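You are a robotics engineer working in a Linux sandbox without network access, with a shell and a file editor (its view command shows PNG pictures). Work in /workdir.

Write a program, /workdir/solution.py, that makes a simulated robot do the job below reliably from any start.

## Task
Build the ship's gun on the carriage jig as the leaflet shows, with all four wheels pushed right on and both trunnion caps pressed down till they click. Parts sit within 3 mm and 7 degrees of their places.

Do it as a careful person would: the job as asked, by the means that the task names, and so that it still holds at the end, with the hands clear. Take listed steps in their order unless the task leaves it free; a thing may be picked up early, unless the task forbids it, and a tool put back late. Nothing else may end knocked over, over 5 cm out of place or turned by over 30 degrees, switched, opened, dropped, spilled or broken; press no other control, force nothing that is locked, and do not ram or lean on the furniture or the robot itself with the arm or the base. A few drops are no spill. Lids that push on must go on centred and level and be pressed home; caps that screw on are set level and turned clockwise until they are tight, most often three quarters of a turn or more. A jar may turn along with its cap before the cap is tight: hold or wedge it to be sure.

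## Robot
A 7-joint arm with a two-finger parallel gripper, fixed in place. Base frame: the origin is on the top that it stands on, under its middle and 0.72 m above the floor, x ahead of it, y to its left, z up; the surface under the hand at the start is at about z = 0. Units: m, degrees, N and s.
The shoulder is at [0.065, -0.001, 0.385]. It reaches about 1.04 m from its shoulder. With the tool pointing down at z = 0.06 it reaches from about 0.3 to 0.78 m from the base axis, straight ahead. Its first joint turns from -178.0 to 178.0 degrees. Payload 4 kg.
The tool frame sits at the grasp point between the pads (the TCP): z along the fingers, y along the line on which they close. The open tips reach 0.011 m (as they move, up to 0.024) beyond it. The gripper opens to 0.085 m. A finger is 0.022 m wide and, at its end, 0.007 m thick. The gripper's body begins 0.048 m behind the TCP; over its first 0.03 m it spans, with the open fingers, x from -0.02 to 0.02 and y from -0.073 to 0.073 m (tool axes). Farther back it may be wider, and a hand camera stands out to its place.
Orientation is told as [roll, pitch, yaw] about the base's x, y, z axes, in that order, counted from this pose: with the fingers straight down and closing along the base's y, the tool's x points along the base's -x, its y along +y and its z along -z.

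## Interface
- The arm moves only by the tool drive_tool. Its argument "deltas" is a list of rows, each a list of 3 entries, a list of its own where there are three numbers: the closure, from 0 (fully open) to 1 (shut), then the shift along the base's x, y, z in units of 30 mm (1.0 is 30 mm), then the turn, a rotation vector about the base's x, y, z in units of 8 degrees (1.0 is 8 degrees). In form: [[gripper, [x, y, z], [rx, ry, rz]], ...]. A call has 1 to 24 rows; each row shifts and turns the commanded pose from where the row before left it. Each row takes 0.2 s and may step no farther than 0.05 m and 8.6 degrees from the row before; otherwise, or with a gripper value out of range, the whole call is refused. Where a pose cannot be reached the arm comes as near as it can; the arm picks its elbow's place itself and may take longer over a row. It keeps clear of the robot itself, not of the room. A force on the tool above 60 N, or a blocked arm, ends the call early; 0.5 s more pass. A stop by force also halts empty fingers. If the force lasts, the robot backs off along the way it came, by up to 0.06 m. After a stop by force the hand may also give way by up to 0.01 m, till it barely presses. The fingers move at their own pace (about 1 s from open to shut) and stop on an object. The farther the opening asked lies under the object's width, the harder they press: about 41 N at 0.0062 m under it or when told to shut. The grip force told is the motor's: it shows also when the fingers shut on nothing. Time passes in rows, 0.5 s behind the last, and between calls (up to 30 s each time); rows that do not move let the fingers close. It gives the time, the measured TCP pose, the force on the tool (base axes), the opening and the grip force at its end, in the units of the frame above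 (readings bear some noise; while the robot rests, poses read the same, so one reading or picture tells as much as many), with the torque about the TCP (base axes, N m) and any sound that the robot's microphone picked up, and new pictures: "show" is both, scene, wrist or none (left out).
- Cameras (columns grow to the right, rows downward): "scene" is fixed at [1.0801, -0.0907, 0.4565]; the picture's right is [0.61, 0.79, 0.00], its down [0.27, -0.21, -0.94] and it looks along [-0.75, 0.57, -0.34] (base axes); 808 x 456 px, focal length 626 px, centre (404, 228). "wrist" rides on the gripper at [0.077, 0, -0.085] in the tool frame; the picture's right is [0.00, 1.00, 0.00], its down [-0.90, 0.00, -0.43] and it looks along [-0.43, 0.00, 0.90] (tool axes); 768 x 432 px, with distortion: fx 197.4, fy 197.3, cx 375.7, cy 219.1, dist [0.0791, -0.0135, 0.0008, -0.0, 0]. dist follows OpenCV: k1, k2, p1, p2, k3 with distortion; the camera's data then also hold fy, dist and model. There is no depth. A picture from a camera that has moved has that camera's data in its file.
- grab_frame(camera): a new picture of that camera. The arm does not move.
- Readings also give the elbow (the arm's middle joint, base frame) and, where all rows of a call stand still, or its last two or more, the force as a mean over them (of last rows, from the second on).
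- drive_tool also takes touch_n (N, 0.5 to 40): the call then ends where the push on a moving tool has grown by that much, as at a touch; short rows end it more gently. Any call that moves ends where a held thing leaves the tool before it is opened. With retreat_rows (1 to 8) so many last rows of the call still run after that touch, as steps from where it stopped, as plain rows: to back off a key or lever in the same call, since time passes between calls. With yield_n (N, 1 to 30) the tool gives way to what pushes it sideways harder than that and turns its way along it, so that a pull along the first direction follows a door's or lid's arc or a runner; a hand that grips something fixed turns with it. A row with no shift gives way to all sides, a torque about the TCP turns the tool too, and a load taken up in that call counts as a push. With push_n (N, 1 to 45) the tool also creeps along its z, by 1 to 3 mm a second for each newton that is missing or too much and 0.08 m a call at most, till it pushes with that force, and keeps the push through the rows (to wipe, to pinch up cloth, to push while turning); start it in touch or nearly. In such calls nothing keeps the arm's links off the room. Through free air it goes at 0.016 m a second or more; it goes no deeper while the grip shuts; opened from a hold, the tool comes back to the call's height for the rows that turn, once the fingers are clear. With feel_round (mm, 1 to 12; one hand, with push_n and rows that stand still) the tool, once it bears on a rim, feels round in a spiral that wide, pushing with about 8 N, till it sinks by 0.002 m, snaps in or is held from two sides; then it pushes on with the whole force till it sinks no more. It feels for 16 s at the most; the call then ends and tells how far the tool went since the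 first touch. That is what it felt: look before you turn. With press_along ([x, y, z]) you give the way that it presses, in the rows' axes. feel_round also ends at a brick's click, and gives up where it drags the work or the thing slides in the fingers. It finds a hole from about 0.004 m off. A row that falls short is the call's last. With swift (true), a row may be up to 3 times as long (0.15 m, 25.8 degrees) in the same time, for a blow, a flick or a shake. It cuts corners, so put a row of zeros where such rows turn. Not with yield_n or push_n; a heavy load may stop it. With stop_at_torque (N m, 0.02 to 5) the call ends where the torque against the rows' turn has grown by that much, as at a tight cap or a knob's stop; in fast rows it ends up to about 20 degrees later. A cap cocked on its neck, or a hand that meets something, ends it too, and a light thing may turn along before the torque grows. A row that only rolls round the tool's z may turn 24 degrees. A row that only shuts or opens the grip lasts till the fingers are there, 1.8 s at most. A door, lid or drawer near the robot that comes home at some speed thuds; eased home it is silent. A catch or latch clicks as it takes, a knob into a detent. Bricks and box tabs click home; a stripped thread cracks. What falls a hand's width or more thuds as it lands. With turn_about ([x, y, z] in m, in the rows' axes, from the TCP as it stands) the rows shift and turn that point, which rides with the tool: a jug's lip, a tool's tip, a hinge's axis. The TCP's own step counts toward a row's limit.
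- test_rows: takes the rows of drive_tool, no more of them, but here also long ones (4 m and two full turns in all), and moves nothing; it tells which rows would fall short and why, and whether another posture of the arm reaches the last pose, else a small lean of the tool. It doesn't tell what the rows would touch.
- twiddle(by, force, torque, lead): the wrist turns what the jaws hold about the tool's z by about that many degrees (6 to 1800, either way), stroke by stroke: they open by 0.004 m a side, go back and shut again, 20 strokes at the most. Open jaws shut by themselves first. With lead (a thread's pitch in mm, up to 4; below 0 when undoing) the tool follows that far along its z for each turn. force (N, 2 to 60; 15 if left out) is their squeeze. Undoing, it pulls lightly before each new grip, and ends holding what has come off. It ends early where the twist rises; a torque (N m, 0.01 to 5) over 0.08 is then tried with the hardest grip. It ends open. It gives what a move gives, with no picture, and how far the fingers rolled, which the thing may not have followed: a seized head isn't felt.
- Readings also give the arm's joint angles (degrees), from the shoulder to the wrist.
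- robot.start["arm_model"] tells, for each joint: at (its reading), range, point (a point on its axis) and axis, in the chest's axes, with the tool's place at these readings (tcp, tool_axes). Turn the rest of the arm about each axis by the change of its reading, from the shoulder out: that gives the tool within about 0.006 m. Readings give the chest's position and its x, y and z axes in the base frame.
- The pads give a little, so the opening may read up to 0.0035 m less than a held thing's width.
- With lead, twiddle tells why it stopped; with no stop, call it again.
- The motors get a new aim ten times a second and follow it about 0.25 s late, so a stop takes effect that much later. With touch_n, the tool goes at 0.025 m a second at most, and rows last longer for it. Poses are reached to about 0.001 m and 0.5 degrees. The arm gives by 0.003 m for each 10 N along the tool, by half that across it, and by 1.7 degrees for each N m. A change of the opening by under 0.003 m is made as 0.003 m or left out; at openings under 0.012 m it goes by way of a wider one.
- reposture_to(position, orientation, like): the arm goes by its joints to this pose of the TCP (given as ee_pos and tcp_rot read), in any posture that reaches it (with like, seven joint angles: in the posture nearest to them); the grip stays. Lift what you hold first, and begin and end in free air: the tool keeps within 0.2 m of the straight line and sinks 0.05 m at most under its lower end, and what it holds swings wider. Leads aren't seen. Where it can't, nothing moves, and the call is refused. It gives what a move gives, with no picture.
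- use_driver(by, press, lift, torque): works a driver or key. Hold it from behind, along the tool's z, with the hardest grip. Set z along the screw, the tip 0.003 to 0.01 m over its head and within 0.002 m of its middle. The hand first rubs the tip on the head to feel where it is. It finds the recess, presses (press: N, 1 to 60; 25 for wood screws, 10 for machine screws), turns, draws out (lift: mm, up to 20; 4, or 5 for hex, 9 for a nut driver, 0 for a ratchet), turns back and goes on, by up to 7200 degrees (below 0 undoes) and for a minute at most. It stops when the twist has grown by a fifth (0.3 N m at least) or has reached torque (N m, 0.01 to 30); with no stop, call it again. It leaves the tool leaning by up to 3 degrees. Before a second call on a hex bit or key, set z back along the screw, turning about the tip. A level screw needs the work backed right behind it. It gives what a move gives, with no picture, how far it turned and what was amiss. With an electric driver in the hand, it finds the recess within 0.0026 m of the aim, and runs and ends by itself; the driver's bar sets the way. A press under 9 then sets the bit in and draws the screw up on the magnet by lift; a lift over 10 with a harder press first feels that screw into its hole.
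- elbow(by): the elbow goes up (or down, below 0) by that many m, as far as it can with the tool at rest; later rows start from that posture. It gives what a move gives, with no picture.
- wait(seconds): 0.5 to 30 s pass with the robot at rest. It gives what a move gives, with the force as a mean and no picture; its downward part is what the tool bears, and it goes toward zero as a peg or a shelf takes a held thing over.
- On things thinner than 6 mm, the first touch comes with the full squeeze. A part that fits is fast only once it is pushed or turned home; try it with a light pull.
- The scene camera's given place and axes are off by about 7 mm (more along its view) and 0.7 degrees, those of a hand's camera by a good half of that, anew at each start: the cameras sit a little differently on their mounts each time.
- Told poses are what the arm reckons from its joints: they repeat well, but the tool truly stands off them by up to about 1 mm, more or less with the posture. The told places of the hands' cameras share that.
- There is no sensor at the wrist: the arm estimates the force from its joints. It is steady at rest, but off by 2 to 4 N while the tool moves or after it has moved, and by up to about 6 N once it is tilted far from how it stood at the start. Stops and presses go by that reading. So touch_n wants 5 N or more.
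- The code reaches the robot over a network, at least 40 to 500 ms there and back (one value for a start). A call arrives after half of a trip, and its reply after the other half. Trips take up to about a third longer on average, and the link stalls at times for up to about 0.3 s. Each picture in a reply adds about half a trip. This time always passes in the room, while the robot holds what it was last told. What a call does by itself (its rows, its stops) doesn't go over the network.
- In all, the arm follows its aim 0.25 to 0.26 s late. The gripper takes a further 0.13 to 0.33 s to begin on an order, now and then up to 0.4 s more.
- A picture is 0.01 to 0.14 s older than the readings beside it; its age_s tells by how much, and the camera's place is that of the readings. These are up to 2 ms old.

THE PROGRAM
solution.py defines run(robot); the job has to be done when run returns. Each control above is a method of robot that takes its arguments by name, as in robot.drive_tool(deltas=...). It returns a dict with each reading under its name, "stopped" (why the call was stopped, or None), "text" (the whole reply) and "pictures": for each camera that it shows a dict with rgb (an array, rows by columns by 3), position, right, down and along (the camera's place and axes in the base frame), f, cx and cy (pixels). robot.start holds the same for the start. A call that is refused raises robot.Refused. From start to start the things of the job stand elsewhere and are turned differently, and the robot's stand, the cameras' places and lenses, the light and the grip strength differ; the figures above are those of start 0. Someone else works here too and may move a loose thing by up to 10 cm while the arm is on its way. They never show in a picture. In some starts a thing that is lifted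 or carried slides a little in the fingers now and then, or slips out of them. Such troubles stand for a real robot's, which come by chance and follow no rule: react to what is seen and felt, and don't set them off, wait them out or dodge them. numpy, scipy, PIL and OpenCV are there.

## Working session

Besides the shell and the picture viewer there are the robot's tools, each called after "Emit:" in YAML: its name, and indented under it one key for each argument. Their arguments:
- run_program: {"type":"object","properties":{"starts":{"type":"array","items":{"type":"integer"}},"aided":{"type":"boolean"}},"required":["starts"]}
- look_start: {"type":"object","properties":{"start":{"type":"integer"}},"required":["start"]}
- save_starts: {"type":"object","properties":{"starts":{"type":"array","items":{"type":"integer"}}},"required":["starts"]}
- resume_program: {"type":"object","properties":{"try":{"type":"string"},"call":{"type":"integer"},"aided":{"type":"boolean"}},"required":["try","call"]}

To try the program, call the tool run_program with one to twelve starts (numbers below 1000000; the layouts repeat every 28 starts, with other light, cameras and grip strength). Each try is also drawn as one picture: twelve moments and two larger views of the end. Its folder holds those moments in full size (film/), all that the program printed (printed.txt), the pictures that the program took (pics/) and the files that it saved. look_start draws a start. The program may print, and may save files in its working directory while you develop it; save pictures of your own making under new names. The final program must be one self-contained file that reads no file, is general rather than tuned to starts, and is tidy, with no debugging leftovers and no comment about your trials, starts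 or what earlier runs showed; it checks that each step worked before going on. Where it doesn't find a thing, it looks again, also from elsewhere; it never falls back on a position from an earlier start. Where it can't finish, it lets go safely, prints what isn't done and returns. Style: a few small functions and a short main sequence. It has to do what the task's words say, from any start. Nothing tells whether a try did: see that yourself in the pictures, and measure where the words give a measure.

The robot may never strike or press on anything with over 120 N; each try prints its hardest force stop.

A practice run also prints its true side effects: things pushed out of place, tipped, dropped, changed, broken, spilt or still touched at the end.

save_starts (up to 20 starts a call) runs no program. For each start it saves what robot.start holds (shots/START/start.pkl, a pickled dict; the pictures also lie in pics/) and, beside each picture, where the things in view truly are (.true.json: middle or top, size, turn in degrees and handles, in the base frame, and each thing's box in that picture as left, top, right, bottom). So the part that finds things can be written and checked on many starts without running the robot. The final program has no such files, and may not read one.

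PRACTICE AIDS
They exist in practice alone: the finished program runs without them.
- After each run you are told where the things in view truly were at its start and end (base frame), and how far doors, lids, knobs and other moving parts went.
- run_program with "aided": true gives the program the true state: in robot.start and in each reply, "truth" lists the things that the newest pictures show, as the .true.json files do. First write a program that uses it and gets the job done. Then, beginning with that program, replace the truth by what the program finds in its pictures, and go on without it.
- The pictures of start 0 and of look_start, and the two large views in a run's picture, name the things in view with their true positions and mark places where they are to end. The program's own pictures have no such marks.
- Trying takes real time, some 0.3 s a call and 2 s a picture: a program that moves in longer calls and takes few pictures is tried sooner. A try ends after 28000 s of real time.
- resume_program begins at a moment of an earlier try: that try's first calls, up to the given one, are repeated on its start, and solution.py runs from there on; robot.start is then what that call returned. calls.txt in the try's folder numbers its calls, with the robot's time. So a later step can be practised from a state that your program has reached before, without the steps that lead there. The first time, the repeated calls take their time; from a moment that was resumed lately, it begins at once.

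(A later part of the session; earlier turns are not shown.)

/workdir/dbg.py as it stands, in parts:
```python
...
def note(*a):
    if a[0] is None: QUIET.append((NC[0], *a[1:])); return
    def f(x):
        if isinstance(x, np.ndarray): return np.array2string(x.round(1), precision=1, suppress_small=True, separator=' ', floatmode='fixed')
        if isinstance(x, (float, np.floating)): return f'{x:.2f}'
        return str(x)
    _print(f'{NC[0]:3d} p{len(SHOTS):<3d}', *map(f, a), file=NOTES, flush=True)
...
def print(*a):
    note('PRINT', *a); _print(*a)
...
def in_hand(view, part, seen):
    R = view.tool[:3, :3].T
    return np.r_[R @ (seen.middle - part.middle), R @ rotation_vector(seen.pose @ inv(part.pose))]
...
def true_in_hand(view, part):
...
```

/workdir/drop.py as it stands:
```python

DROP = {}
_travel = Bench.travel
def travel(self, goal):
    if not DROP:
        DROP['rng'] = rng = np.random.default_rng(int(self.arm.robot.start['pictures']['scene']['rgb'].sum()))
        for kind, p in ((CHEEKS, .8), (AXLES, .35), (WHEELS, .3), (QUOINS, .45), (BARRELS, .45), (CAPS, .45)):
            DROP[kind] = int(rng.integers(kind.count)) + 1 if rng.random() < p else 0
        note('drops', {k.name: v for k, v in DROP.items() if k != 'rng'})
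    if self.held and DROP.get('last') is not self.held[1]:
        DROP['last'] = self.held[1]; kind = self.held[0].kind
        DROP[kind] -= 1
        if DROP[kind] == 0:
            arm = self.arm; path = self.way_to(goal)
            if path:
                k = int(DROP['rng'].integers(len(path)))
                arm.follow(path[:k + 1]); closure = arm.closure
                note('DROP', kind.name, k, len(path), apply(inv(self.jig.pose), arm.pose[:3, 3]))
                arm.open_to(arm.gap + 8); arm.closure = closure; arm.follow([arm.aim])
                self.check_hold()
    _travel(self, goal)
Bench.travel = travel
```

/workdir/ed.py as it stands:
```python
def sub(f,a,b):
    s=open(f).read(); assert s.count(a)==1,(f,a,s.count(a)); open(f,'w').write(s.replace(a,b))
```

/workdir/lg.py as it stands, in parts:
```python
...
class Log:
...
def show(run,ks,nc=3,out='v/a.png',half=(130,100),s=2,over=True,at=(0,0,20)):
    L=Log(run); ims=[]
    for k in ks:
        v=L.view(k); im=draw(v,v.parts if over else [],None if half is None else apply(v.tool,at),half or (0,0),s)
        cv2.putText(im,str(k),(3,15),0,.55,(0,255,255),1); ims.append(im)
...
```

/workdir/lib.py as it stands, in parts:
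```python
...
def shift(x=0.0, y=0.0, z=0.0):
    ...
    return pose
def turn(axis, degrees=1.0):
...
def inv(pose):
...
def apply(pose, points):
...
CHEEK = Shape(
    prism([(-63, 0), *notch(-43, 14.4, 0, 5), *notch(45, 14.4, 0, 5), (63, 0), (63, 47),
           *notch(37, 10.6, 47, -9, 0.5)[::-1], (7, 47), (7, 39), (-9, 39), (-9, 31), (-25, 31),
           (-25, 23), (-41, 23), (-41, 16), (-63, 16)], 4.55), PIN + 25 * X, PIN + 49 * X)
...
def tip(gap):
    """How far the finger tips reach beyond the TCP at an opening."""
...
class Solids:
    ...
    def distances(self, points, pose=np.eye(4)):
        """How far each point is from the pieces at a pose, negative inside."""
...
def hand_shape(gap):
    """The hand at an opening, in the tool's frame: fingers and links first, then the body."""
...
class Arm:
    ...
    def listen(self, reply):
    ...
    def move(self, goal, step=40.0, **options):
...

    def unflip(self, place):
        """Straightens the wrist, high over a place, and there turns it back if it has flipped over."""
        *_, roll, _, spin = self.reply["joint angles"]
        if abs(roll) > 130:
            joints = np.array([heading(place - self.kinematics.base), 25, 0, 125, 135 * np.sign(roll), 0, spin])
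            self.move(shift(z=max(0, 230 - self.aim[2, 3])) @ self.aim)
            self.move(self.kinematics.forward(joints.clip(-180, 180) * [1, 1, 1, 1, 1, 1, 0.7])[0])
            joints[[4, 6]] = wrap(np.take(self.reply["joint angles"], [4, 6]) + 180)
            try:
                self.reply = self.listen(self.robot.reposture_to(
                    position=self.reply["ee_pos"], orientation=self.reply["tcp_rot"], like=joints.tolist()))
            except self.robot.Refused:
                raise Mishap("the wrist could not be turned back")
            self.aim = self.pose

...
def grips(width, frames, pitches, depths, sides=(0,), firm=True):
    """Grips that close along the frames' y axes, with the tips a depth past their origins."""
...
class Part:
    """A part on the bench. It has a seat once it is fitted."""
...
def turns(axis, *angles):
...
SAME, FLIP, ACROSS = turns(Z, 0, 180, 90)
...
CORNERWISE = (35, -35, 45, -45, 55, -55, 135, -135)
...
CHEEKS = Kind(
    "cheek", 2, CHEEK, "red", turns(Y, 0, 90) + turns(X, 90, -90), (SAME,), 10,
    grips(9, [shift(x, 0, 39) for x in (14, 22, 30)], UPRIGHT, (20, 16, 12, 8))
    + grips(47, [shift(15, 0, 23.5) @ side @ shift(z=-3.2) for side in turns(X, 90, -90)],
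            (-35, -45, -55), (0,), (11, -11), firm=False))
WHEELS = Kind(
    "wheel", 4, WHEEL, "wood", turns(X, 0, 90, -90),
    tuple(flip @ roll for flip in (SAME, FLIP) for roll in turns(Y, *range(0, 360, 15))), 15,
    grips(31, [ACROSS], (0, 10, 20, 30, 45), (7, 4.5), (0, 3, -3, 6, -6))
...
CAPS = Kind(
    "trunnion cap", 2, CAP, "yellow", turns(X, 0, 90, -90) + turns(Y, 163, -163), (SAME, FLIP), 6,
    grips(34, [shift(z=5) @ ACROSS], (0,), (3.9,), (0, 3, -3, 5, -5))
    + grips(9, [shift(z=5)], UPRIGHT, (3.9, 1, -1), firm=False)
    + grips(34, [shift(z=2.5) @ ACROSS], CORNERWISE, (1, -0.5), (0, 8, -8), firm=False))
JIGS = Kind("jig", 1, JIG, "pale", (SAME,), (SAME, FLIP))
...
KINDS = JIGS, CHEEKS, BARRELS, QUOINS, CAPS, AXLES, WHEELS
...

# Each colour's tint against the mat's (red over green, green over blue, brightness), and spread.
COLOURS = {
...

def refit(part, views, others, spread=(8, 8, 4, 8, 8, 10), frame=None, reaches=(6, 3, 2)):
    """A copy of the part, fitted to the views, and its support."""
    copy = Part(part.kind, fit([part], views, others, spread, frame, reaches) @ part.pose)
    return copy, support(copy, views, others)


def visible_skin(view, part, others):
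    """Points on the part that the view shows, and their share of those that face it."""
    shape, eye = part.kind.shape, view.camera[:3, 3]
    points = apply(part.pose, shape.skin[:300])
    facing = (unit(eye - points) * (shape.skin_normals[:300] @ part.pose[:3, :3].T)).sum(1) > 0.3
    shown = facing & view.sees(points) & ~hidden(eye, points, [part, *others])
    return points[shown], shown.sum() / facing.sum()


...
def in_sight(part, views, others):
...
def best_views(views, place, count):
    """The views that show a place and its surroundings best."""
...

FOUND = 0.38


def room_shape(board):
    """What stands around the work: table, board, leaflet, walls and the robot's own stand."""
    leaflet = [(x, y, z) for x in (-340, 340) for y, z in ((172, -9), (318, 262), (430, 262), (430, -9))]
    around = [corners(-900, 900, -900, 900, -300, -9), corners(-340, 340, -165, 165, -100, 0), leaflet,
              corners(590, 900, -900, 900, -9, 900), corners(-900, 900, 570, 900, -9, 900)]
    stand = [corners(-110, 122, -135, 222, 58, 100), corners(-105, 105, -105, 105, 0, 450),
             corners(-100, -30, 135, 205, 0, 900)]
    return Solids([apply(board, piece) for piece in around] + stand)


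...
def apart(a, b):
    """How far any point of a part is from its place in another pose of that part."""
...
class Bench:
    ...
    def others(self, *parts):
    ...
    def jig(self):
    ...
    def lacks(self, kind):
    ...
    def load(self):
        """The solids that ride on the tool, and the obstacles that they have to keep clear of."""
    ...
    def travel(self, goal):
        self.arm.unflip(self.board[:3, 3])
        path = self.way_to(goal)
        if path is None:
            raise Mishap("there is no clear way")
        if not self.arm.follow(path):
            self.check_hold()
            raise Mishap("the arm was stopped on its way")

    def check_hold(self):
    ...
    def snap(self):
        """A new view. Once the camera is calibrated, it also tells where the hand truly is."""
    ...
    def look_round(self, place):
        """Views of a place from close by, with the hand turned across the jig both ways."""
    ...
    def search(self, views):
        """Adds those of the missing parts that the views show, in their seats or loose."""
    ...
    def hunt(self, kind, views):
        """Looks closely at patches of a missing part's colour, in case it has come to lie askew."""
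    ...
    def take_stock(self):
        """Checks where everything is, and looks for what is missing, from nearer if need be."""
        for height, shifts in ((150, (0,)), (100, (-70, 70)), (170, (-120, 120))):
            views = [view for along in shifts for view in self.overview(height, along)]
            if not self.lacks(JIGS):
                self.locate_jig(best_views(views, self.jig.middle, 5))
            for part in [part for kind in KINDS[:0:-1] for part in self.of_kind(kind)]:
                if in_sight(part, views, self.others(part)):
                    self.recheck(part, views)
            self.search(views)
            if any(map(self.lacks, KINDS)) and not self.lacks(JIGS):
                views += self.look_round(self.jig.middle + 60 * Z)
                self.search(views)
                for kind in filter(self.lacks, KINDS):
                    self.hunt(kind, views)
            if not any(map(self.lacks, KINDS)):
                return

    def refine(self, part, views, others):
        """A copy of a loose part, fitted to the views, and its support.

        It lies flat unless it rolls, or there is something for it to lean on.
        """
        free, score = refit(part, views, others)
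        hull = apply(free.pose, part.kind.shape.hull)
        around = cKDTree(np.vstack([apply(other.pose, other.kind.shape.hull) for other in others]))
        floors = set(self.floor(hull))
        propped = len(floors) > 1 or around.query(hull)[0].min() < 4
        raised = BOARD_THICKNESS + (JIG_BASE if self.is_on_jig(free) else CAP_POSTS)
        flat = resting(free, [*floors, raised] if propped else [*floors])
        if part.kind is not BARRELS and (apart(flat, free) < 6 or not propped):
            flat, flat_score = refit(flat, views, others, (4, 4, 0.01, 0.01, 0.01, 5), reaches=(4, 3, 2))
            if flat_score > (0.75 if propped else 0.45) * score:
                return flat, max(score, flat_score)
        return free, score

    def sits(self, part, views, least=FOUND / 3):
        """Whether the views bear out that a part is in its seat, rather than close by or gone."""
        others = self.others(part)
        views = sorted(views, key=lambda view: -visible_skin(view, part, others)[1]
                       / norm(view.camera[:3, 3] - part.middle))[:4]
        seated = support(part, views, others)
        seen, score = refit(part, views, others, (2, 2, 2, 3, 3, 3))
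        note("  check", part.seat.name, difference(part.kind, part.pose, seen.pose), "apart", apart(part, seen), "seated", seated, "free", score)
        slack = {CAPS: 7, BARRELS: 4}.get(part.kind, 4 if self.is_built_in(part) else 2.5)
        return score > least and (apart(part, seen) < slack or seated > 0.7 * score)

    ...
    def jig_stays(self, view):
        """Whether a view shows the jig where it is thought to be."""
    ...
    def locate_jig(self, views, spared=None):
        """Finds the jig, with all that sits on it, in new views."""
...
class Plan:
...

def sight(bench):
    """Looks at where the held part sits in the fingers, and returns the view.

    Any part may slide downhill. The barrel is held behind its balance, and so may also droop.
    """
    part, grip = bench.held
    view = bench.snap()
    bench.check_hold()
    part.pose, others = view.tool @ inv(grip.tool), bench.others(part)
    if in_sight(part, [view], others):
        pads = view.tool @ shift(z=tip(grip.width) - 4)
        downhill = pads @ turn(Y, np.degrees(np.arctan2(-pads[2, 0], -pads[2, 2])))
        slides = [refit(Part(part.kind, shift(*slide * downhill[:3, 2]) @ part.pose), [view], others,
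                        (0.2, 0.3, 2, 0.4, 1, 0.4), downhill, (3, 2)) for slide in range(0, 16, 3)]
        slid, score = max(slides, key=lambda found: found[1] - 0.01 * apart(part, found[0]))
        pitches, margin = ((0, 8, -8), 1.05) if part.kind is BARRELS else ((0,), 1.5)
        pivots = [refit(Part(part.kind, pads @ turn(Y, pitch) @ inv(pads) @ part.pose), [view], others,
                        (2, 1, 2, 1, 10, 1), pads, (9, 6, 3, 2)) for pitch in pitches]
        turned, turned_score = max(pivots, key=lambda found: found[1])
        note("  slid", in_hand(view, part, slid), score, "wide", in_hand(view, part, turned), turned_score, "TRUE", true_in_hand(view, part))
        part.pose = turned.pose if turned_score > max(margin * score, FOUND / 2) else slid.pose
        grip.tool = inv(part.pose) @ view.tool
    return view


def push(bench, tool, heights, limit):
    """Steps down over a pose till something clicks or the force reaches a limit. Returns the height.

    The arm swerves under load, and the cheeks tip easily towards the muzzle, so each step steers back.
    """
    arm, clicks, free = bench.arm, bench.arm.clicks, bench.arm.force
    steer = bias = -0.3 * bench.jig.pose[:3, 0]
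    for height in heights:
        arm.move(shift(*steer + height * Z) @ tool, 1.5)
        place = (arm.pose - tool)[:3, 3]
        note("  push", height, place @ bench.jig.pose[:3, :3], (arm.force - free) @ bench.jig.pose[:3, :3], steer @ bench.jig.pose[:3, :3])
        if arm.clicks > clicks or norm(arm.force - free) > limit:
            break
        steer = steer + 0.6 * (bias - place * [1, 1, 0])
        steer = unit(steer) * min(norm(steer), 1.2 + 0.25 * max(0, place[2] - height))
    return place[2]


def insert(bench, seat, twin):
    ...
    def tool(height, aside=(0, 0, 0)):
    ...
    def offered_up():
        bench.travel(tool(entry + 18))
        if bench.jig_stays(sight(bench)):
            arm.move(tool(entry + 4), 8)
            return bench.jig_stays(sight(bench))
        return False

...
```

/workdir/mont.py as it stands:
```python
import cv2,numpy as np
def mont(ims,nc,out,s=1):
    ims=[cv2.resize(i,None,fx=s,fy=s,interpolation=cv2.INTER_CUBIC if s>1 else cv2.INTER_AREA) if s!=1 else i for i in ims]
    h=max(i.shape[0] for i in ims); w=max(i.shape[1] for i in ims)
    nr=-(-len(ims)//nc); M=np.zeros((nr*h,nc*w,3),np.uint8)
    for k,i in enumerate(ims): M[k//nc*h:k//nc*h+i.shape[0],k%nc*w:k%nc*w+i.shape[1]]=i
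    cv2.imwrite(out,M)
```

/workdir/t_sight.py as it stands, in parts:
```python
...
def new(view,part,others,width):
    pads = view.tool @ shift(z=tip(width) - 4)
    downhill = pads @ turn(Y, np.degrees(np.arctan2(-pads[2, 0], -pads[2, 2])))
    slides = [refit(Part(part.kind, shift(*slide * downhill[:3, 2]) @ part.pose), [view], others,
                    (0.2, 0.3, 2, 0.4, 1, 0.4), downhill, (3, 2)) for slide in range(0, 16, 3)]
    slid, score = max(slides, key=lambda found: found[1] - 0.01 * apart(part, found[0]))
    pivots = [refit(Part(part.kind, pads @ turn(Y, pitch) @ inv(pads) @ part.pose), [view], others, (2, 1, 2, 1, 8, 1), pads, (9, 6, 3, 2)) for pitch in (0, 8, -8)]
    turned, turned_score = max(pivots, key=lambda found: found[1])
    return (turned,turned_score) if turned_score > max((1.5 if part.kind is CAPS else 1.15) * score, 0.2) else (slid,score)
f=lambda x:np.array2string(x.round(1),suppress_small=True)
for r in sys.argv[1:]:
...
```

```bash
cd /workdir && export OMP_NUM_THREADS=1 OPENBLAS_NUM_THREADS=1
python3 - <<'E'
from lg import *
show('032_start22',[44,45,46,47,48,76],half=(190,140),s=2)
im=cv2.imread('v/a.png'); cv2.imwrite('v/a.png',cv2.resize(im,None,fx=.7,fy=.7,interpolation=cv2.INTER_AREA))
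L=Log('032_start22')
for q in L.quiet:
    if q[1]=='joints' and 120<=q[0]<=131: print(q)
E
```

```text
(120, 'joints', [51.3, 39.8, 1.6, 141.1, 70.2, -0.1, -30.2], [0.2291, 0.197, 0.0843], [0.5, -0.3, 1.6], 0.0228)
(122, 'joints', [61.6, 44.2, 15.5, 141.5, 69.3, -10.6, -29.0], [0.2295, 0.1971, 0.0669], [2.1, -2.1, 1.1], 0.0228)
(123, 'joints', [61.6, 44.7, 16.8, 141.7, 68.7, -12.4, -27.5], [0.2301, 0.1977, 0.0655], [1.3, -1.2, 1.9], 0.0228)
(124, 'joints', [65.1, 48.4, 21.3, 141.6, 65.2, -17.3, -24.4], [0.23, 0.1981, 0.0517], [-0.6, -0.8, 1.8], 0.0228)
(125, 'joints', [65.1, 48.3, 21.4, 141.6, 65.1, -17.3, -24.3], [0.23, 0.1982, 0.0519], [-0.6, -0.6, 2.0], 0.0087)
(127, 'joints', [60.1, 42.8, 14.5, 141.7, 71.7, -10.1, -30.5], [0.2299, 0.1982, 0.0726], [1.1, 0.1, 0.5], 0.0087)
(128, 'joints', [37.9, 52.3, -38.5, 99.7, 44.3, 45.3, -8.6], [0.2848, 0.4128, 0.115], [1.7, -2.0, 0.1], 0.0087)
(130, 'joints', [37.5, 52.8, -38.2, 100.1, 44.9, 43.8, -8.3], [0.2857, 0.4136, 0.1089], [-0.8, -4.5, 17.3], 0.0087)
```

View /workdir/v/a.png

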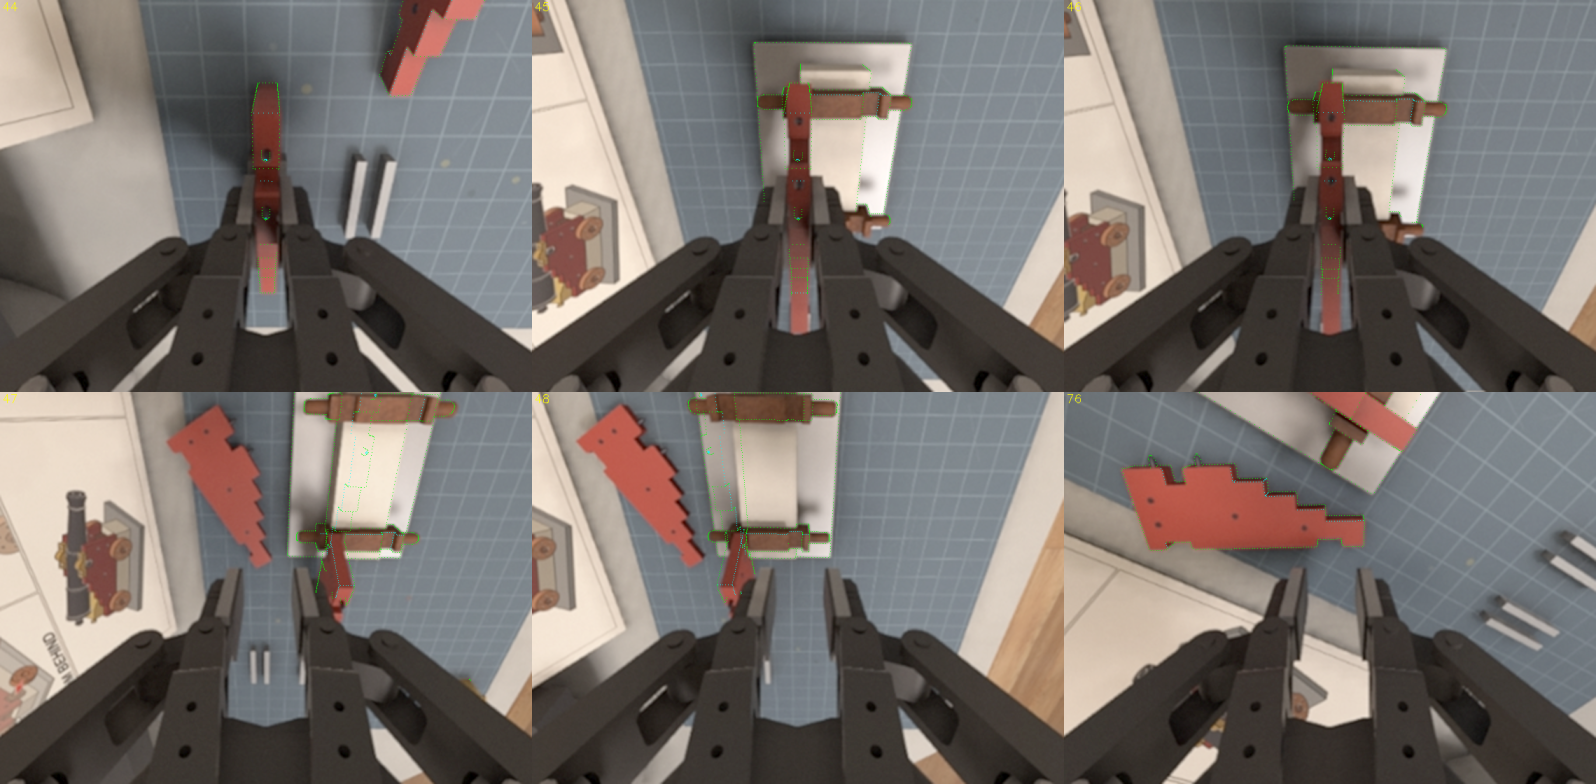

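```bash
cd /workdir && export OMP_NUM_THREADS=1 OPENBLAS_NUM_THREADS=1 && python3 - <<'E'
import re
s=open('t_sight.py').read()
a=s.index('    pivots = [refit'); b=s.index('f=lambda')
s=s[:a]+'''    if score>0.5: return slid,score
    pivots = [refit(Part(part.kind, shift(*slide * downhill[:3, 2]) @ pads @ turn(Y, pitch) @ inv(pads) @ part.pose), [view], others, (2, 1, 2, 1, 8, 1), pads, (6, 3, 2)) for pitch in range(-32,33,8) for slide in (0,6)]
    turned, turned_score = max(pivots, key=lambda found: found[1]-0.003*apart(part,found[0]))
    return (turned,turned_score) if turned_score > max((1.5 if part.kind is CAPS else 1.15) * score, 0.2) else (slid,score)
'''+s[b:]
open('t_sight.py','w').write(s)
E
(python3 t_sight.py 032_start{22,13,24,27,11} 028_start{28,32,34,35,36,39,40,41} > v/g1.txt &  python3 t_sight.py 032_start16 028_start{44,46,48,49} 025_start{1,2,3,5,9,10,14,15,17,19} > v/g2.txt; wait); cat v/g1.txt v/g2.txt
```

```text
032_start22 45 cheek old [ 2.4  0.4 -4.1 19.1] 0.24 new [ 0.3 -0.  -0.3 -0.8] 0.51
032_start22 46 cheek old [ 2.3  0.7 -9.6 23.7] 0.28 new [ 0.6  0.3 -5.5 -0.2] 0.53
032_start13 87 cheek old [ 0.1 -0.   2.8  1.9] 0.51 new [ 0.1 -0.   2.8  1.9] 0.51
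032_start13 89 cheek old [ 0.1 -0.3  2.   1.9] 0.49 new [-0.4 -0.1 -3.7 -3.5] 0.56
032_start13 90 cheek old [ 0.6 -0.3  2.5  1.7] 0.51 new [ 0.6 -0.3  2.5  1.7] 0.51
032_start13 92 cheek old [ 0.7  0.2 -1.   2.8] 0.48 new [ 0.5  0.1 -0.6  0. ] 0.57
032_start13 118 cheek old [ 1.   0.6 -1.   2.8] 0.46 new [ 0.1  0.4 -1.  -2.7] 0.57
032_start13 120 cheek old [ 0.4  0.3 -0.5  2.5] 0.5 new [ 0.2  0.2 -0.4 -0.5] 0.58
032_start13 124 cheek old [ 0.6  0.4 -1.2  3.7] 0.45 new [ 0.1  0.2 -0.5 -0.2] 0.53
032_start13 126 cheek old [0.8 0.  2.5 2.7] 0.57 new [0.8 0.  2.5 2.7] 0.57
032_start13 143 cheek old [-0.4 -0.2  8.3  0.8] 0.35 new [-0.4 -0.2  0.9  0.6] 0.64
032_start13 145 cheek old [-1.   0.1  0.1  3.2] 0.47 new [ 1.   0.1 -1.   0.4] 0.62
032_start13 150 cheek old [ 0.3  0.  -1.   2.8] 0.49 new [ 0.9 -0.1 -0.3  0.4] 0.6
032_start13 151 cheek old [-0.1  0.3 -0.8  2.7] 0.5 new [ 1.2  0.3 -3.7 -3.4] 0.63
032_start13 190 cheek old [ 0.8  0.1 -2.4  2.7] 0.52 new [ 0.8  0.1 -2.4  2.7] 0.52
032_start13 192 cheek old [ 1.  -0.3 -2.9  2.3] 0.57 new [ 1.  -0.3 -2.9  2.3] 0.57
032_start13 213 cheek old [0.8 0.5 3.7 3.6] 0.48 new [ 0.5  0.5 -0.7 -0.3] 0.63
032_start13 216 cheek old [ 1.2  0.4 -2.6  2.3] 0.55 new [ 1.2  0.4 -2.6  2.3] 0.55
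032_start11 104 barrel old [0.  0.2 0.3 1.9] 0.52 new [ 0.2  0.  -0.5  1.4] 0.58
032_start11 130 trunnion cap old [ 1.4  0.1 -2.1 -0.1] 0.73 new [ 1.4  0.1 -2.1 -0.1] 0.73
028_start28 91 barrel old [-0.3  0.4  4.6 10.1] 0.34 new [ 0.5  0.  -0.8  0.3] 0.51
028_start28 92 barrel old [ 0.1 -0.2  3.9  9.6] 0.32 new [ 1.2 -0.6 -1.9 -0.2] 0.48
028_start35 91 barrel old [ 0.9 -0.6 -0.5  3.1] 0.57 new [ 0.9 -0.6 -0.7  3. ] 0.58
028_start39 38 cheek old [-0.7 -0.1  3.7  1.3] 0.46 new [-0.8 -0.1  0.9  0.5] 0.54
028_start41 91 barrel old [ 4.1  1.2 10.9 12.4] 0.26 new [ 1.  -0.2 -1.1  0.7] 0.47
028_start41 92 barrel old [ 3.9  1.4 10.6 11.5] 0.22 new [ 1.1  0.1 -2.2  1.7] 0.41
028_start44 92 barrel old [0.5 0.  0.8 3.8] 0.41 new [ 0.8 -0.2  0.6  3.8] 0.48
028_start49 98 trunnion cap old [ 1.5 -0.4 -2.  -1.4] 0.61 new [ 1.5 -0.4 -2.  -1.4] 0.61
025_start2 105 barrel old [-0.4 -0.2  1.2  8.7] 0.38 new [ 0.7  0.1 -0.6  1.8] 0.52
025_start2 106 barrel old [ 0.3 -0.4 -2.8  6.8] 0.49 new [ 0.3 -0.4 -2.8  6.8] 0.49
025_start3 91 barrel old [ 0.6  0.  -1.8  4.6] 0.47 new [ 1.4 -0.1 -2.   3.6] 0.55
025_start5 93 barrel old [ 2.  -0.  -1.6  3.8] 0.54 new [ 2.  -0.  -1.6  3.8] 0.54
025_start5 94 barrel old [ 1.5 -0.5 -2.9  3.5] 0.51 new [ 1.5 -0.5 -2.9  3.5] 0.51
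025_start5 101 trunnion cap old [ 0.4 -0.7 -1.4 -0.8] 0.45 new [ 3.  -0.7 -4.6 -2.2] 0.73
025_start14 168 trunnion cap old [  0.9   1.8  -1.8 -35.3] 0.4 new [ -0.5   0.5  -1.8 -20.2] 0.84
025_start15 91 barrel old [ 0.5 -0.6  1.8  1.6] 0.46 new [ 0.3 -0.4 -0.5 -0.3] 0.56
025_start17 104 barrel old [3.8 0.5 5.2 5.3] 0.12 new [ -5.7   0.7  -7.6 -10.7] 0.39
025_start17 105 barrel old [3.4 0.4 4.  4.8] 0.14 new [1.7 0.6 1.5 2.5] 0.24
```

```bash
cd /workdir && python3 - <<'E'
import pickle,glob,numpy as np
d=pickle.load(open('runs/032_start24/x_log.pkl','rb'))
J=[q for q in d['quiet'] if q[1]=='joints']
for q in J[::9][:22]: print(q[0],q[2],q[3])
for r in sorted(glob.glob('runs/028_*/x_log.pkl')+glob.glob('runs/032_*/x_log.pkl')):
    d=pickle.load(open(r,'rb')); J=np.array([q[2] for q in d['quiet'] if q[1]=='joints'])
    print(r[5:16],'j3',np.percentile(abs(J[:,2]),[50,90,100]).round(),'j5',np.percentile(abs(J[:,4]),[50,90,100]).round(),'j7',abs(J[:,6]).max())
E
```

```text
1 [-31.7, 38.6, -58.5, 82.8, 33.1, 76.8, 151.4] [0.5435, 0.0096, 0.3407]
19 [-10.1, 50.8, -61.7, 116.3, 59.3, 52.4, 64.5] [0.3927, 0.1875, 0.1585]
34 [-1.1, 50.8, -18.3, 109.9, 35.2, 25.2, -49.5] [0.4783, 0.0841, 0.0592]
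46 [49.4, 53.1, -19.2, 93.9, 26.2, 37.4, -82.6] [0.3051, 0.4432, 0.0818]
59 [2.3, 43.3, 7.0, 140.1, 59.0, -5.6, -43.1] [0.3288, -0.0126, 0.068]
72 [44.2, 47.6, -16.6, 109.4, 28.5, 27.0, -81.4] [0.3046, 0.3554, 0.0816]
83 [-3.0, 42.7, -45.0, 139.6, 76.6, 29.4, 41.7] [0.288, 0.1294, 0.1171]
96 [34.4, 50.1, -40.0, 104.7, 46.3, 43.4, -10.3] [0.2856, 0.3869, 0.1217]
108 [55.4, 62.4, -24.4, 53.0, 23.0, 68.3, -76.0] [0.34, 0.5901, 0.1594]
126 [47.4, 47.1, -26.2, 95.0, 26.5, 44.3, -86.0] [0.2762, 0.4449, 0.1413]
144 [45.6, 60.4, -31.7, 73.6, 32.6, 54.8, -83.0] [0.3381, 0.5178, 0.1097]
161 [42.8, 51.4, -16.6, 92.3, 7.3, 24.4, -148.6] [0.3697, 0.4967, 0.1104]
179 [14.2, 63.7, -69.8, 105.5, 69.1, 66.2, 69.4] [0.3323, 0.3509, 0.1416]
197 [11.3, 56.6, -62.9, 101.0, 55.3, 77.9, -4.8] [0.3676, 0.2481, 0.1793]
214 [55.2, 70.0, -40.5, 36.7, 36.1, 80.7, -77.9] [0.3383, 0.6305, 0.1793]
232 [25.8, 69.2, -66.8, 97.6, 72.2, 67.3, 64.3] [0.3032, 0.4187, 0.1066]
244 [48.6, 68.3, -48.3, 51.9, 46.0, 75.4, -86.3] [0.3399, 0.5896, 0.1592]
262 [22.5, 75.9, -75.9, 97.0, 77.5, 74.5, 63.9] [0.3043, 0.4208, 0.1063]
274 [47.1, 70.0, -54.2, 51.9, 51.6, 77.4, -87.7] [0.3422, 0.5894, 0.1594]
292 [21.9, 78.2, -78.9, 97.0, 79.8, 77.7, 63.5] [0.3069, 0.4195, 0.1068]
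304 [46.8, 69.6, -54.0, 52.8, 51.2, 76.8, -88.3] [0.3401, 0.5876, 0.1601]
322 [22.0, 78.2, -79.0, 97.2, 79.6, 77.8, 63.2] [0.3046, 0.4191, 0.1074]
028_start28 j3 [27. 52. 75.] j5 [40. 54. 75.] j7 145.8
028_start32 j3 [ 9. 23. 53.] j5 [ 8. 25. 42.] j7 133.3
028_start34 j3 [15. 30. 45.] j5 [21. 38. 64.] j7 121.9
028_start35 j3 [26. 50. 64.] j5 [38. 59. 67.] j7 157.2
028_start36 j3 [18. 39. 80.] j5 [ 31. 159. 177.] j7 175.7
028_start39 j3 [46. 65. 82.] j5 [ 50.  70. 121.] j7 156.7
028_start40 j3 [18. 31. 47.] j5 [17. 38. 54.] j7 139.5
028_start41 j3 [14. 33. 57.] j5 [20. 41. 75.] j7 126.4
028_start44 j3 [13. 34. 44.] j5 [17. 41. 63.] j7 112.1
028_start46 j3 [19. 39. 74.] j5 [ 23.  64. 118.] j7 143.8
028_start48 j3 [12. 27. 48.] j5 [17. 36. 64.] j7 127.4
028_start49 j3 [16. 31. 44.] j5 [21. 40. 83.] j7 116.0
032_start11 j3 [12. 30. 54.] j5 [14. 36. 58.] j7 134.2
032_start13 j3 [ 9. 30. 57.] j5 [11. 34. 66.] j7 130.9
032_start16 j3 [27. 62. 74.] j5 [ 37.  68. 113.] j7 137.6
032_start22 j3 [22. 42. 68.] j5 [40. 72. 90.] j7 152.2
032_start24 j3 [ 54.  85. 112.] j5 [56. 83. 94.] j7 175.8
032_start27 j3 [18. 45. 62.] j5 [25. 47. 71.] j7 140.7
```

```bash
cd /workdir && cp solution.py v/sol_drop.py && cat > solution.py <<'E'
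def run(robot):
    s=robot.start; print(s.get('joint angles'),s.get('ee_pos'),s.get('elbow'))
    for by in (0.3,0.3):
        r=robot.elbow(by=by); print(r['joint angles'],r['ee_pos'],r['tcp_rot'],r['elbow'],r['time'],r['stopped']); print(r['text'][:300])
    r=robot.drive_tool(deltas=[[0.5,[0,0,0.5],[0,0,0]]]*2,show='none'); print(r['joint angles'],r['ee_pos'],r['tcp_rot'],r['elbow'],r['time'])
E
sed -n '229,234p' runs/032_start24/calls.txt | cut -c1-120
```

```text
229 510.5 s grab_frame
230 512.4 s drive_tool
231 512.7 s grab_frame
232 515.4 s drive_tool
233 519.9 s drive_tool
234 521.0 s drive_tool
```

Emit:
resume_program:
  try: "032_start24"
  call: 232

```text
start 24: the program ran to its end; ended at 522 s after 3 calls; force stops 0; side effects: none; picture: runs/033_start24/film.png
truly, at the start (base frame, m): axletree middle [0.478, 0.083, 0.019], turned -96.0 degrees; carriage cheek middle [0.23, 0.184, 0.036], turned 90.0 degrees; axletree middle [0.329, -0.013, 0.01], turned -77.0 degrees; carriage cheek middle [0.285, 0.184, 0.036], turned 90.0 degrees; carriage wheel middle [0.38, 0.54, 0.024], turned 90.0 degrees; carriage wheel middle [0.38, 0.602, 0.024], turned 90.0 degrees; carriage wheel middle [0.435, 0.54, 0.024], turned 90.0 degrees; carriage wheel middle [0.47, 0.61, 0.024], turned -85.0 degrees; quoin middle [0.337, 0.135, 0.021], turned -107.0 degrees; gun barrel middle [0.26, 0.623, 0.028], turned 90.0 degrees; trunnion cap middle [0.38, 0.675, 0.021], turned 90.0 degrees; trunnion cap middle [0.435, 0.675, 0.021], turned 90.0 degrees
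truly, at the end (base frame, m): axletree middle [0.305, 0.444, 0.044], turned -90.0 degrees; carriage cheek middle [0.23, 0.184, 0.036], turned 90.0 degrees; axletree middle [0.275, 0.375, 0.035], turned -83.0 degrees; carriage cheek middle [0.233, 0.366, 0.018], turned 72.0 degrees; carriage wheel middle [0.38, 0.54, 0.025], turned 90.0 degrees; carriage wheel middle [0.38, 0.602, 0.025], turned 90.0 degrees; carriage wheel middle [0.435, 0.54, 0.025], turned 90.0 degrees; carriage wheel middle [0.47, 0.61, 0.025], turned -85.0 degrees; quoin middle [0.337, 0.135, 0.021], turned -107.0 degrees; gun barrel middle [0.26, 0.624, 0.028], turned 90.0 degrees; trunnion cap middle [0.38, 0.675, 0.021], turned 90.0 degrees; trunnion cap middle [0.435, 0.675, 0.021], turned 90.0 degrees; carriage jig middle [0.305, 0.4, 0.027], turned 90.0 degrees; gun carriage board middle [0.34, 0.4, 0.014], turned 90.0 degrees; gun carriage leaflet middle [0.08, 0.356, 0.138], turned 97.0 degrees
[25.8, 69.2, -66.8, 97.6, 72.2, 67.3, 64.3] [0.3033, 0.4187, 0.1067] [0.4159, 0.162, 0.5399]
[59.1, 46.5, -3.0, 99.1, 7.6, 34.4, 112.4] [0.3034, 0.4186, 0.1068] [-0.8, -2.0, -0.1] [0.2212, 0.2589, 0.6749] 518.8 None
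time: 518.8
ee_pos: [0.3034, 0.4186, 0.1068]
tcp_rot: [-0.8, -2.0, -0.1]
contact_force: [0.2, 0.9, 0.9]
torque: [-0.27, 0.04, 0.04]
finger_gap: 0.0
gripper_force: 22.6
joint angles: [59.1, 46.5, -3.0, 99.1, 7.6, 34.4, 112.4]
elbow: [0.2212, 0.2589, 0.6749]
out of reach, approached as far as the arm 
[59.1, 46.5, -3.0, 99.1, 7.7, 34.4, 112.3] [0.3035, 0.4184, 0.1066] [-0.8, -2.0, -0.2] [0.2212, 0.2589, 0.6749] 520.0 None
time: 520.0
ee_pos: [0.3035, 0.4184, 0.1066]
tcp_rot: [-0.8, -2.0, -0.2]
contact_force: [0.1, 1.0, 0.8]
torque: [-0.28, 0.04, 0.04]
finger_gap: 0.0
gripper_force: 23.4
joint angles: [59.1, 46.5, -3.0, 99.1, 7.7, 34.4, 112.3]
elbow: [0.2212, 0.2589, 0.6749]
out of reach, approached as far as the arm 
[58.6, 43.2, -3.8, 98.6, 7.8, 38.0, 112.4] [0.3034, 0.4185, 0.1362] [-0.6, -2.1, -0.1] [0.2151, 0.2429, 0.6921] 521.7
```

```bash
cd /workdir && python3 - <<'E'
from ed import sub
# posture
sub('src/b_hand.py','''    def unflip(self, place):
''','''    def raise_elbow(self):
        """Brings the elbow back to the top if it has wandered, unless the wrist is nearly straight."""
        _, _, wander, _, _, bend, _ = self.reply["joint angles"]
        if abs(wander) > 35 and abs(bend) > 20:
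            self.reply = self.listen(self.robot.elbow(by=0.3))

    def unflip(self, place):
''')
sub('src/e_bench.py','''        self.arm.unflip(self.board[:3, 3])
''','''        self.arm.raise_elbow()
        self.arm.unflip(self.board[:3, 3])
''')
# rivals
sub('src/d_fit.py','''def visible_skin(view, part, others):
''','''def refit_around(part, views, others, spread=LOOSE):
    """The same as refit, but where that fits poorly, clearly better fits close by are sought."""
    found = refit(part, views, others, spread)
    if found[1] < WELL_FOUND:
        rivals = [refit(Part(part.kind, part.pose @ shift(*step)), views, others)
                  for step in 8 * np.vstack([np.eye(3), -np.eye(3)])]
        rival = max(rivals, key=lambda pair: pair[1])
        if rival[1] > max(1.3 * found[1], FOUND):
            return rival
    return found


def visible_skin(view, part, others):
''')
sub('src/d_fit.py','''def refit(part, views, others, spread=(8, 8, 4, 8, 8, 10), frame=None''','''def refit(part, views, others, spread=LOOSE, frame=None''')
sub('src/d_fit.py','''# Each colour's tint against''','''FOUND, WELL_FOUND = 0.38, 0.5
LOOSE = (8, 8, 4, 8, 8, 10)

# Each colour's tint against''')
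sub('src/e_bench.py','''FOUND = 0.38


def room_shape''','''def room_shape''')
sub('src/e_bench.py','''        free, score = refit(part, views, others)
        hull''','''        free, score = refit_around(part, views, others)
        hull''')
sub('src/e_bench.py','''        seen, score = refit(part, views, others, (2, 2, 2, 3, 3, 3))
        note("  check"''','''        seen, score = refit_around(part, views, others, (2, 2, 2, 3, 3, 3))
        note("  check"''')
sub('src/e_bench.py','''(apart(part, seen) < slack or seated > 0.7 * score)''','''(apart(part, seen) < slack or seated > 0.75 * max(score, FOUND))''')
sub('src/e_bench.py','''                self.locate_jig(best_views(views, self.jig.middle, 5))
            for part in''','''                self.locate_jig(best_views(views, self.jig.middle, 5))
                views += self.look_round(self.jig.middle + 60 * Z)
            for part in''')
sub('src/e_bench.py','''            if any(map(self.lacks, KINDS)) and not self.lacks(JIGS):
                views += self.look_round(self.jig.middle + 60 * Z)
                self.search(views)
                for kind in filter(self.lacks, KINDS):
                    self.hunt(kind, views)
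''','''            for kind in () if self.lacks(JIGS) else filter(self.lacks, KINDS):
                self.hunt(kind, views)
''')
# sight
s=open('src/g_job.py').read()
a=s.index('def sight(bench):'); b=s.index('def push(')
s=s[:a]+'''def held_pose(part, view, others, pads):
    """Where a view shows a held part. It may have slid downhill, or swung about the pads."""
    downhill = pads @ turn(Y, np.degrees(np.arctan2(-pads[2, 0], -pads[2, 2])))

    def best(slides, pitches, spread, frame, reaches):
        starts = [shift(*slide * downhill[:3, 2]) @ pads @ turn(Y, pitch) @ inv(pads) @ part.pose
                  for slide in slides for pitch in pitches]
        fits = [refit(Part(part.kind, start), [view], others, spread, frame, reaches) for start in starts]
        return max(fits, key=lambda found: found[1] - 0.006 * apart(part, found[0]))

    slid, score = best(range(0, 19, 3), [0], (0.2, 0.3, 2, 0.4, 1, 0.4), downhill, (3, 2))
    note("  slid", in_hand(view, part, slid), score, "TRUE", true_in_hand(view, part))
    if score < WELL_FOUND:
        swung, swung_score = best((0, 6), range(-32, 33, 8), (2, 1, 2, 1, 8, 1), pads, (6, 3, 2))
        note("  swung", in_hand(view, part, swung), swung_score)
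        if swung_score > max((1.7 if part.kind is CAPS else 1.15) * score, FOUND / 2):
            return swung.pose
    return slid.pose


def sight(bench):
    """Looks at how the held part sits in the fingers, and returns the view."""
    part, grip = bench.held
    view = bench.snap()
    bench.check_hold()
    part.pose, others = view.tool @ inv(grip.tool), bench.others(part)
    if in_sight(part, [view], others):
        part.pose = held_pose(part, view, others, view.tool @ shift(z=tip(grip.width) - 4))
        grip.tool = inv(part.pose) @ view.tool
    return view


'''+s[b:]
open('src/g_job.py','w').write(s)
sub('src/g_job.py','''        bench.travel(tool(entry + 18))
        if bench.jig_stays(sight(bench)):
            arm.move(tool(entry + 4), 8)
''','''        bench.travel(tool(entry + 18, 18 * Z))
        if bench.jig_stays(sight(bench)):
            arm.move(tool(entry + 18, 12 * Z), 8)
            arm.move(tool(entry + 18), 8)
            arm.move(tool(entry + 4), 8)
''')
# flat cheek
sub('src/bb_kinds.py','''            (-35, -45, -55), (0,), (11, -11), firm=False))
''','''            (-35, -45, -55), (0,), (11, -11), firm=False)
    + grips(56, [shift(35, 0, 44.2) @ ACROSS], CORNERWISE[:6], (0,), (6, -6), firm=False)
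    + grips(47, [shift(15, 0, 23.5) @ side for side in turns(X, 90, -90)], (0,), (3,), firm=False))
''')
E
./build.sh dbg.py; python3 - <<'E'
from lib import *
for g in CHEEKS.grips:
    if g.width>10:
        tipc=apply(g.tool,[(s,0,tip(g.width)) for s in (-11,0,11)])
        print(g.width, round(g.cost,2), g.tool[:3,2].round(2), tipc.round(1).tolist(), hand_shape(round(g.width+6)).distances(CHEEK.hull,g.tool).min().round(2))
E
```

```text
47 1.38 [ 0.57  0.82 -0.  ] [[15.0, 3.2, 23.5], [6.0, 9.5, 23.5], [-3.0, 15.8, 23.5]] 3.0
47 1.38 [ 0.57  0.82 -0.  ] [[-3.0, 15.8, 23.5], [6.0, 9.5, 23.5], [15.0, 3.2, 23.5]] 3.0
47 1.38 [ 0.57  0.82 -0.  ] [[33.0, -9.4, 23.5], [24.0, -3.1, 23.5], [15.0, 3.2, 23.5]] 2.72
47 1.38 [ 0.57  0.82 -0.  ] [[15.0, 3.2, 23.5], [24.0, -3.1, 23.5], [33.0, -9.4, 23.5]] 2.72
47 1.38 [ 0.71  0.71 -0.  ] [[15.0, 3.2, 23.5], [7.2, 11.0, 23.5], [-0.6, 18.8, 23.5]] 3.0
47 1.38 [ 0.71  0.71 -0.  ] [[-0.6, 18.8, 23.5], [7.2, 11.0, 23.5], [15.0, 3.2, 23.5]] 3.0
47 1.38 [ 0.71  0.71 -0.  ] [[30.6, -12.4, 23.5], [22.8, -4.6, 23.5], [15.0, 3.2, 23.5]] 3.0
47 1.38 [ 0.71  0.71 -0.  ] [[15.0, 3.2, 23.5], [22.8, -4.6, 23.5], [30.6, -12.4, 23.5]] 3.0
47 1.38 [ 0.82  0.57 -0.  ] [[15.0, 3.2, 23.5], [8.7, 12.2, 23.5], [2.4, 21.2, 23.5]] 0.55
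47 1.38 [ 0.82  0.57 -0.  ] [[2.4, 21.2, 23.5], [8.7, 12.2, 23.5], [15.0, 3.2, 23.5]] 0.55
47 1.38 [ 0.82  0.57 -0.  ] [[27.6, -14.8, 23.5], [21.3, -5.8, 23.5], [15.0, 3.2, 23.5]] 3.0
47 1.38 [ 0.82  0.57 -0.  ] [[15.0, 3.2, 23.5], [21.3, -5.8, 23.5], [27.6, -14.8, 23.5]] 3.0
47 1.68 [ 0.57 -0.82 -0.  ] [[15.0, -3.2, 23.5], [6.0, -9.5, 23.5], [-3.0, -15.8, 23.5]] 3.0
47 1.68 [ 0.57 -0.82 -0.  ] [[-3.0, -15.8, 23.5], [6.0, -9.5, 23.5], [15.0, -3.2, 23.5]] 3.0
47 1.68 [ 0.57 -0.82 -0.  ] [[33.0, 9.4, 23.5], [24.0, 3.1, 23.5], [15.0, -3.2, 23.5]] 2.72
47 1.68 [ 0.57 -0.82 -0.  ] [[15.0, -3.2, 23.5], [24.0, 3.1, 23.5], [33.0, 9.4, 23.5]] 2.72
47 1.68 [ 0.71 -0.71 -0.  ] [[15.0, -3.2, 23.5], [7.2, -11.0, 23.5], [-0.6, -18.8, 23.5]] 3.0
47 1.68 [ 0.71 -0.71 -0.  ] [[-0.6, -18.8, 23.5], [7.2, -11.0, 23.5], [15.0, -3.2, 23.5]] 3.0
47 1.68 [ 0.71 -0.71 -0.  ] [[30.6, 12.4, 23.5], [22.8, 4.6, 23.5], [15.0, -3.2, 23.5]] 3.0
47 1.68 [ 0.71 -0.71 -0.  ] [[15.0, -3.2, 23.5], [22.8, 4.6, 23.5], [30.6, 12.4, 23.5]] 3.0
47 1.68 [ 0.82 -0.57 -0.  ] [[15.0, -3.2, 23.5], [8.7, -12.2, 23.5], [2.4, -21.2, 23.5]] 0.55
47 1.68 [ 0.82 -0.57 -0.  ] [[2.4, -21.2, 23.5], [8.7, -12.2, 23.5], [15.0, -3.2, 23.5]] 0.55
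47 1.68 [ 0.82 -0.57 -0.  ] [[27.6, 14.8, 23.5], [21.3, 5.8, 23.5], [15.0, -3.2, 23.5]] 3.0
47 1.68 [ 0.82 -0.57 -0.  ] [[15.0, -3.2, 23.5], [21.3, 5.8, 23.5], [27.6, 14.8, 23.5]] 3.0
56 0.75 [-0.   -0.57 -0.82] [[35.0, 4.1, 41.3], [35.0, -4.9, 47.6], [35.0, -13.9, 54.0]] 3.0
56 0.75 [-0.   -0.57 -0.82] [[35.0, -13.9, 54.0], [35.0, -4.9, 47.6], [35.0, 4.1, 41.3]] 3.0
56 0.75 [-0.   -0.57 -0.82] [[35.0, 13.9, 34.4], [35.0, 4.9, 40.8], [35.0, -4.1, 47.1]] 3.0
56 0.75 [-0.   -0.57 -0.82] [[35.0, -4.1, 47.1], [35.0, 4.9, 40.8], [35.0, 13.9, 34.4]] 3.0
56 0.75 [ 0.    0.57 -0.82] [[35.0, 4.1, 47.1], [35.0, -4.9, 40.8], [35.0, -13.9, 34.4]] 3.0
56 0.75 [ 0.    0.57 -0.82] [[35.0, -13.9, 34.4], [35.0, -4.9, 40.8], [35.0, 4.1, 47.1]] 3.0
56 0.75 [ 0.    0.57 -0.82] [[35.0, 13.9, 54.0], [35.0, 4.9, 47.6], [35.0, -4.1, 41.3]] 3.0
56 0.75 [ 0.    0.57 -0.82] [[35.0, -4.1, 41.3], [35.0, 4.9, 47.6], [35.0, 13.9, 54.0]] 3.0
56 0.75 [-0.   -0.71 -0.71] [[35.0, 3.5, 40.7], [35.0, -4.2, 48.4], [35.0, -12.0, 56.2]] 1.89
56 0.75 [-0.   -0.71 -0.71] [[35.0, -12.0, 56.2], [35.0, -4.2, 48.4], [35.0, 3.5, 40.7]] 1.89
56 0.75 [-0.   -0.71 -0.71] [[35.0, 12.0, 32.2], [35.0, 4.2, 40.0], [35.0, -3.5, 47.7]] 1.84
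56 0.75 [-0.   -0.71 -0.71] [[35.0, -3.5, 47.7], [35.0, 4.2, 40.0], [35.0, 12.0, 32.2]] 1.84
56 0.75 [ 0.    0.71 -0.71] [[35.0, 3.5, 47.7], [35.0, -4.2, 40.0], [35.0, -12.0, 32.2]] 1.84
56 0.75 [ 0.    0.71 -0.71] [[35.0, -12.0, 32.2], [35.0, -4.2, 40.0], [35.0, 3.5, 47.7]] 1.84
56 0.75 [ 0.    0.71 -0.71] [[35.0, 12.0, 56.2], [35.0, 4.2, 48.4], [35.0, -3.5, 40.7]] 1.89
56 0.75 [ 0.    0.71 -0.71] [[35.0, -3.5, 40.7], [35.0, 4.2, 48.4], [35.0, 12.0, 56.2]] 1.89
56 0.75 [-0.   -0.82 -0.57] [[35.0, 2.9, 40.1], [35.0, -3.4, 49.1], [35.0, -9.8, 58.1]] 1.87
56 0.75 [-0.   -0.82 -0.57] [[35.0, -9.8, 58.1], [35.0, -3.4, 49.1], [35.0, 2.9, 40.1]] 1.87
56 0.75 [-0.   -0.82 -0.57] [[35.0, 9.8, 30.3], [35.0, 3.4, 39.3], [35.0, -2.9, 48.3]] 0.63
56 0.75 [-0.   -0.82 -0.57] [[35.0, -2.9, 48.3], [35.0, 3.4, 39.3], [35.0, 9.8, 30.3]] 0.63
56 0.75 [ 0.    0.82 -0.57] [[35.0, 2.9, 48.3], [35.0, -3.4, 39.3], [35.0, -9.8, 30.3]] 0.63
56 0.75 [ 0.    0.82 -0.57] [[35.0, -9.8, 30.3], [35.0, -3.4, 39.3], [35.0, 2.9, 48.3]] 0.63
56 0.75 [ 0.    0.82 -0.57] [[35.0, 9.8, 58.1], [35.0, 3.4, 49.1], [35.0, -2.9, 40.1]] 1.87
56 0.75 [ 0.    0.82 -0.57] [[35.0, -2.9, 40.1], [35.0, 3.4, 49.1], [35.0, 9.8, 58.1]] 1.87
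```

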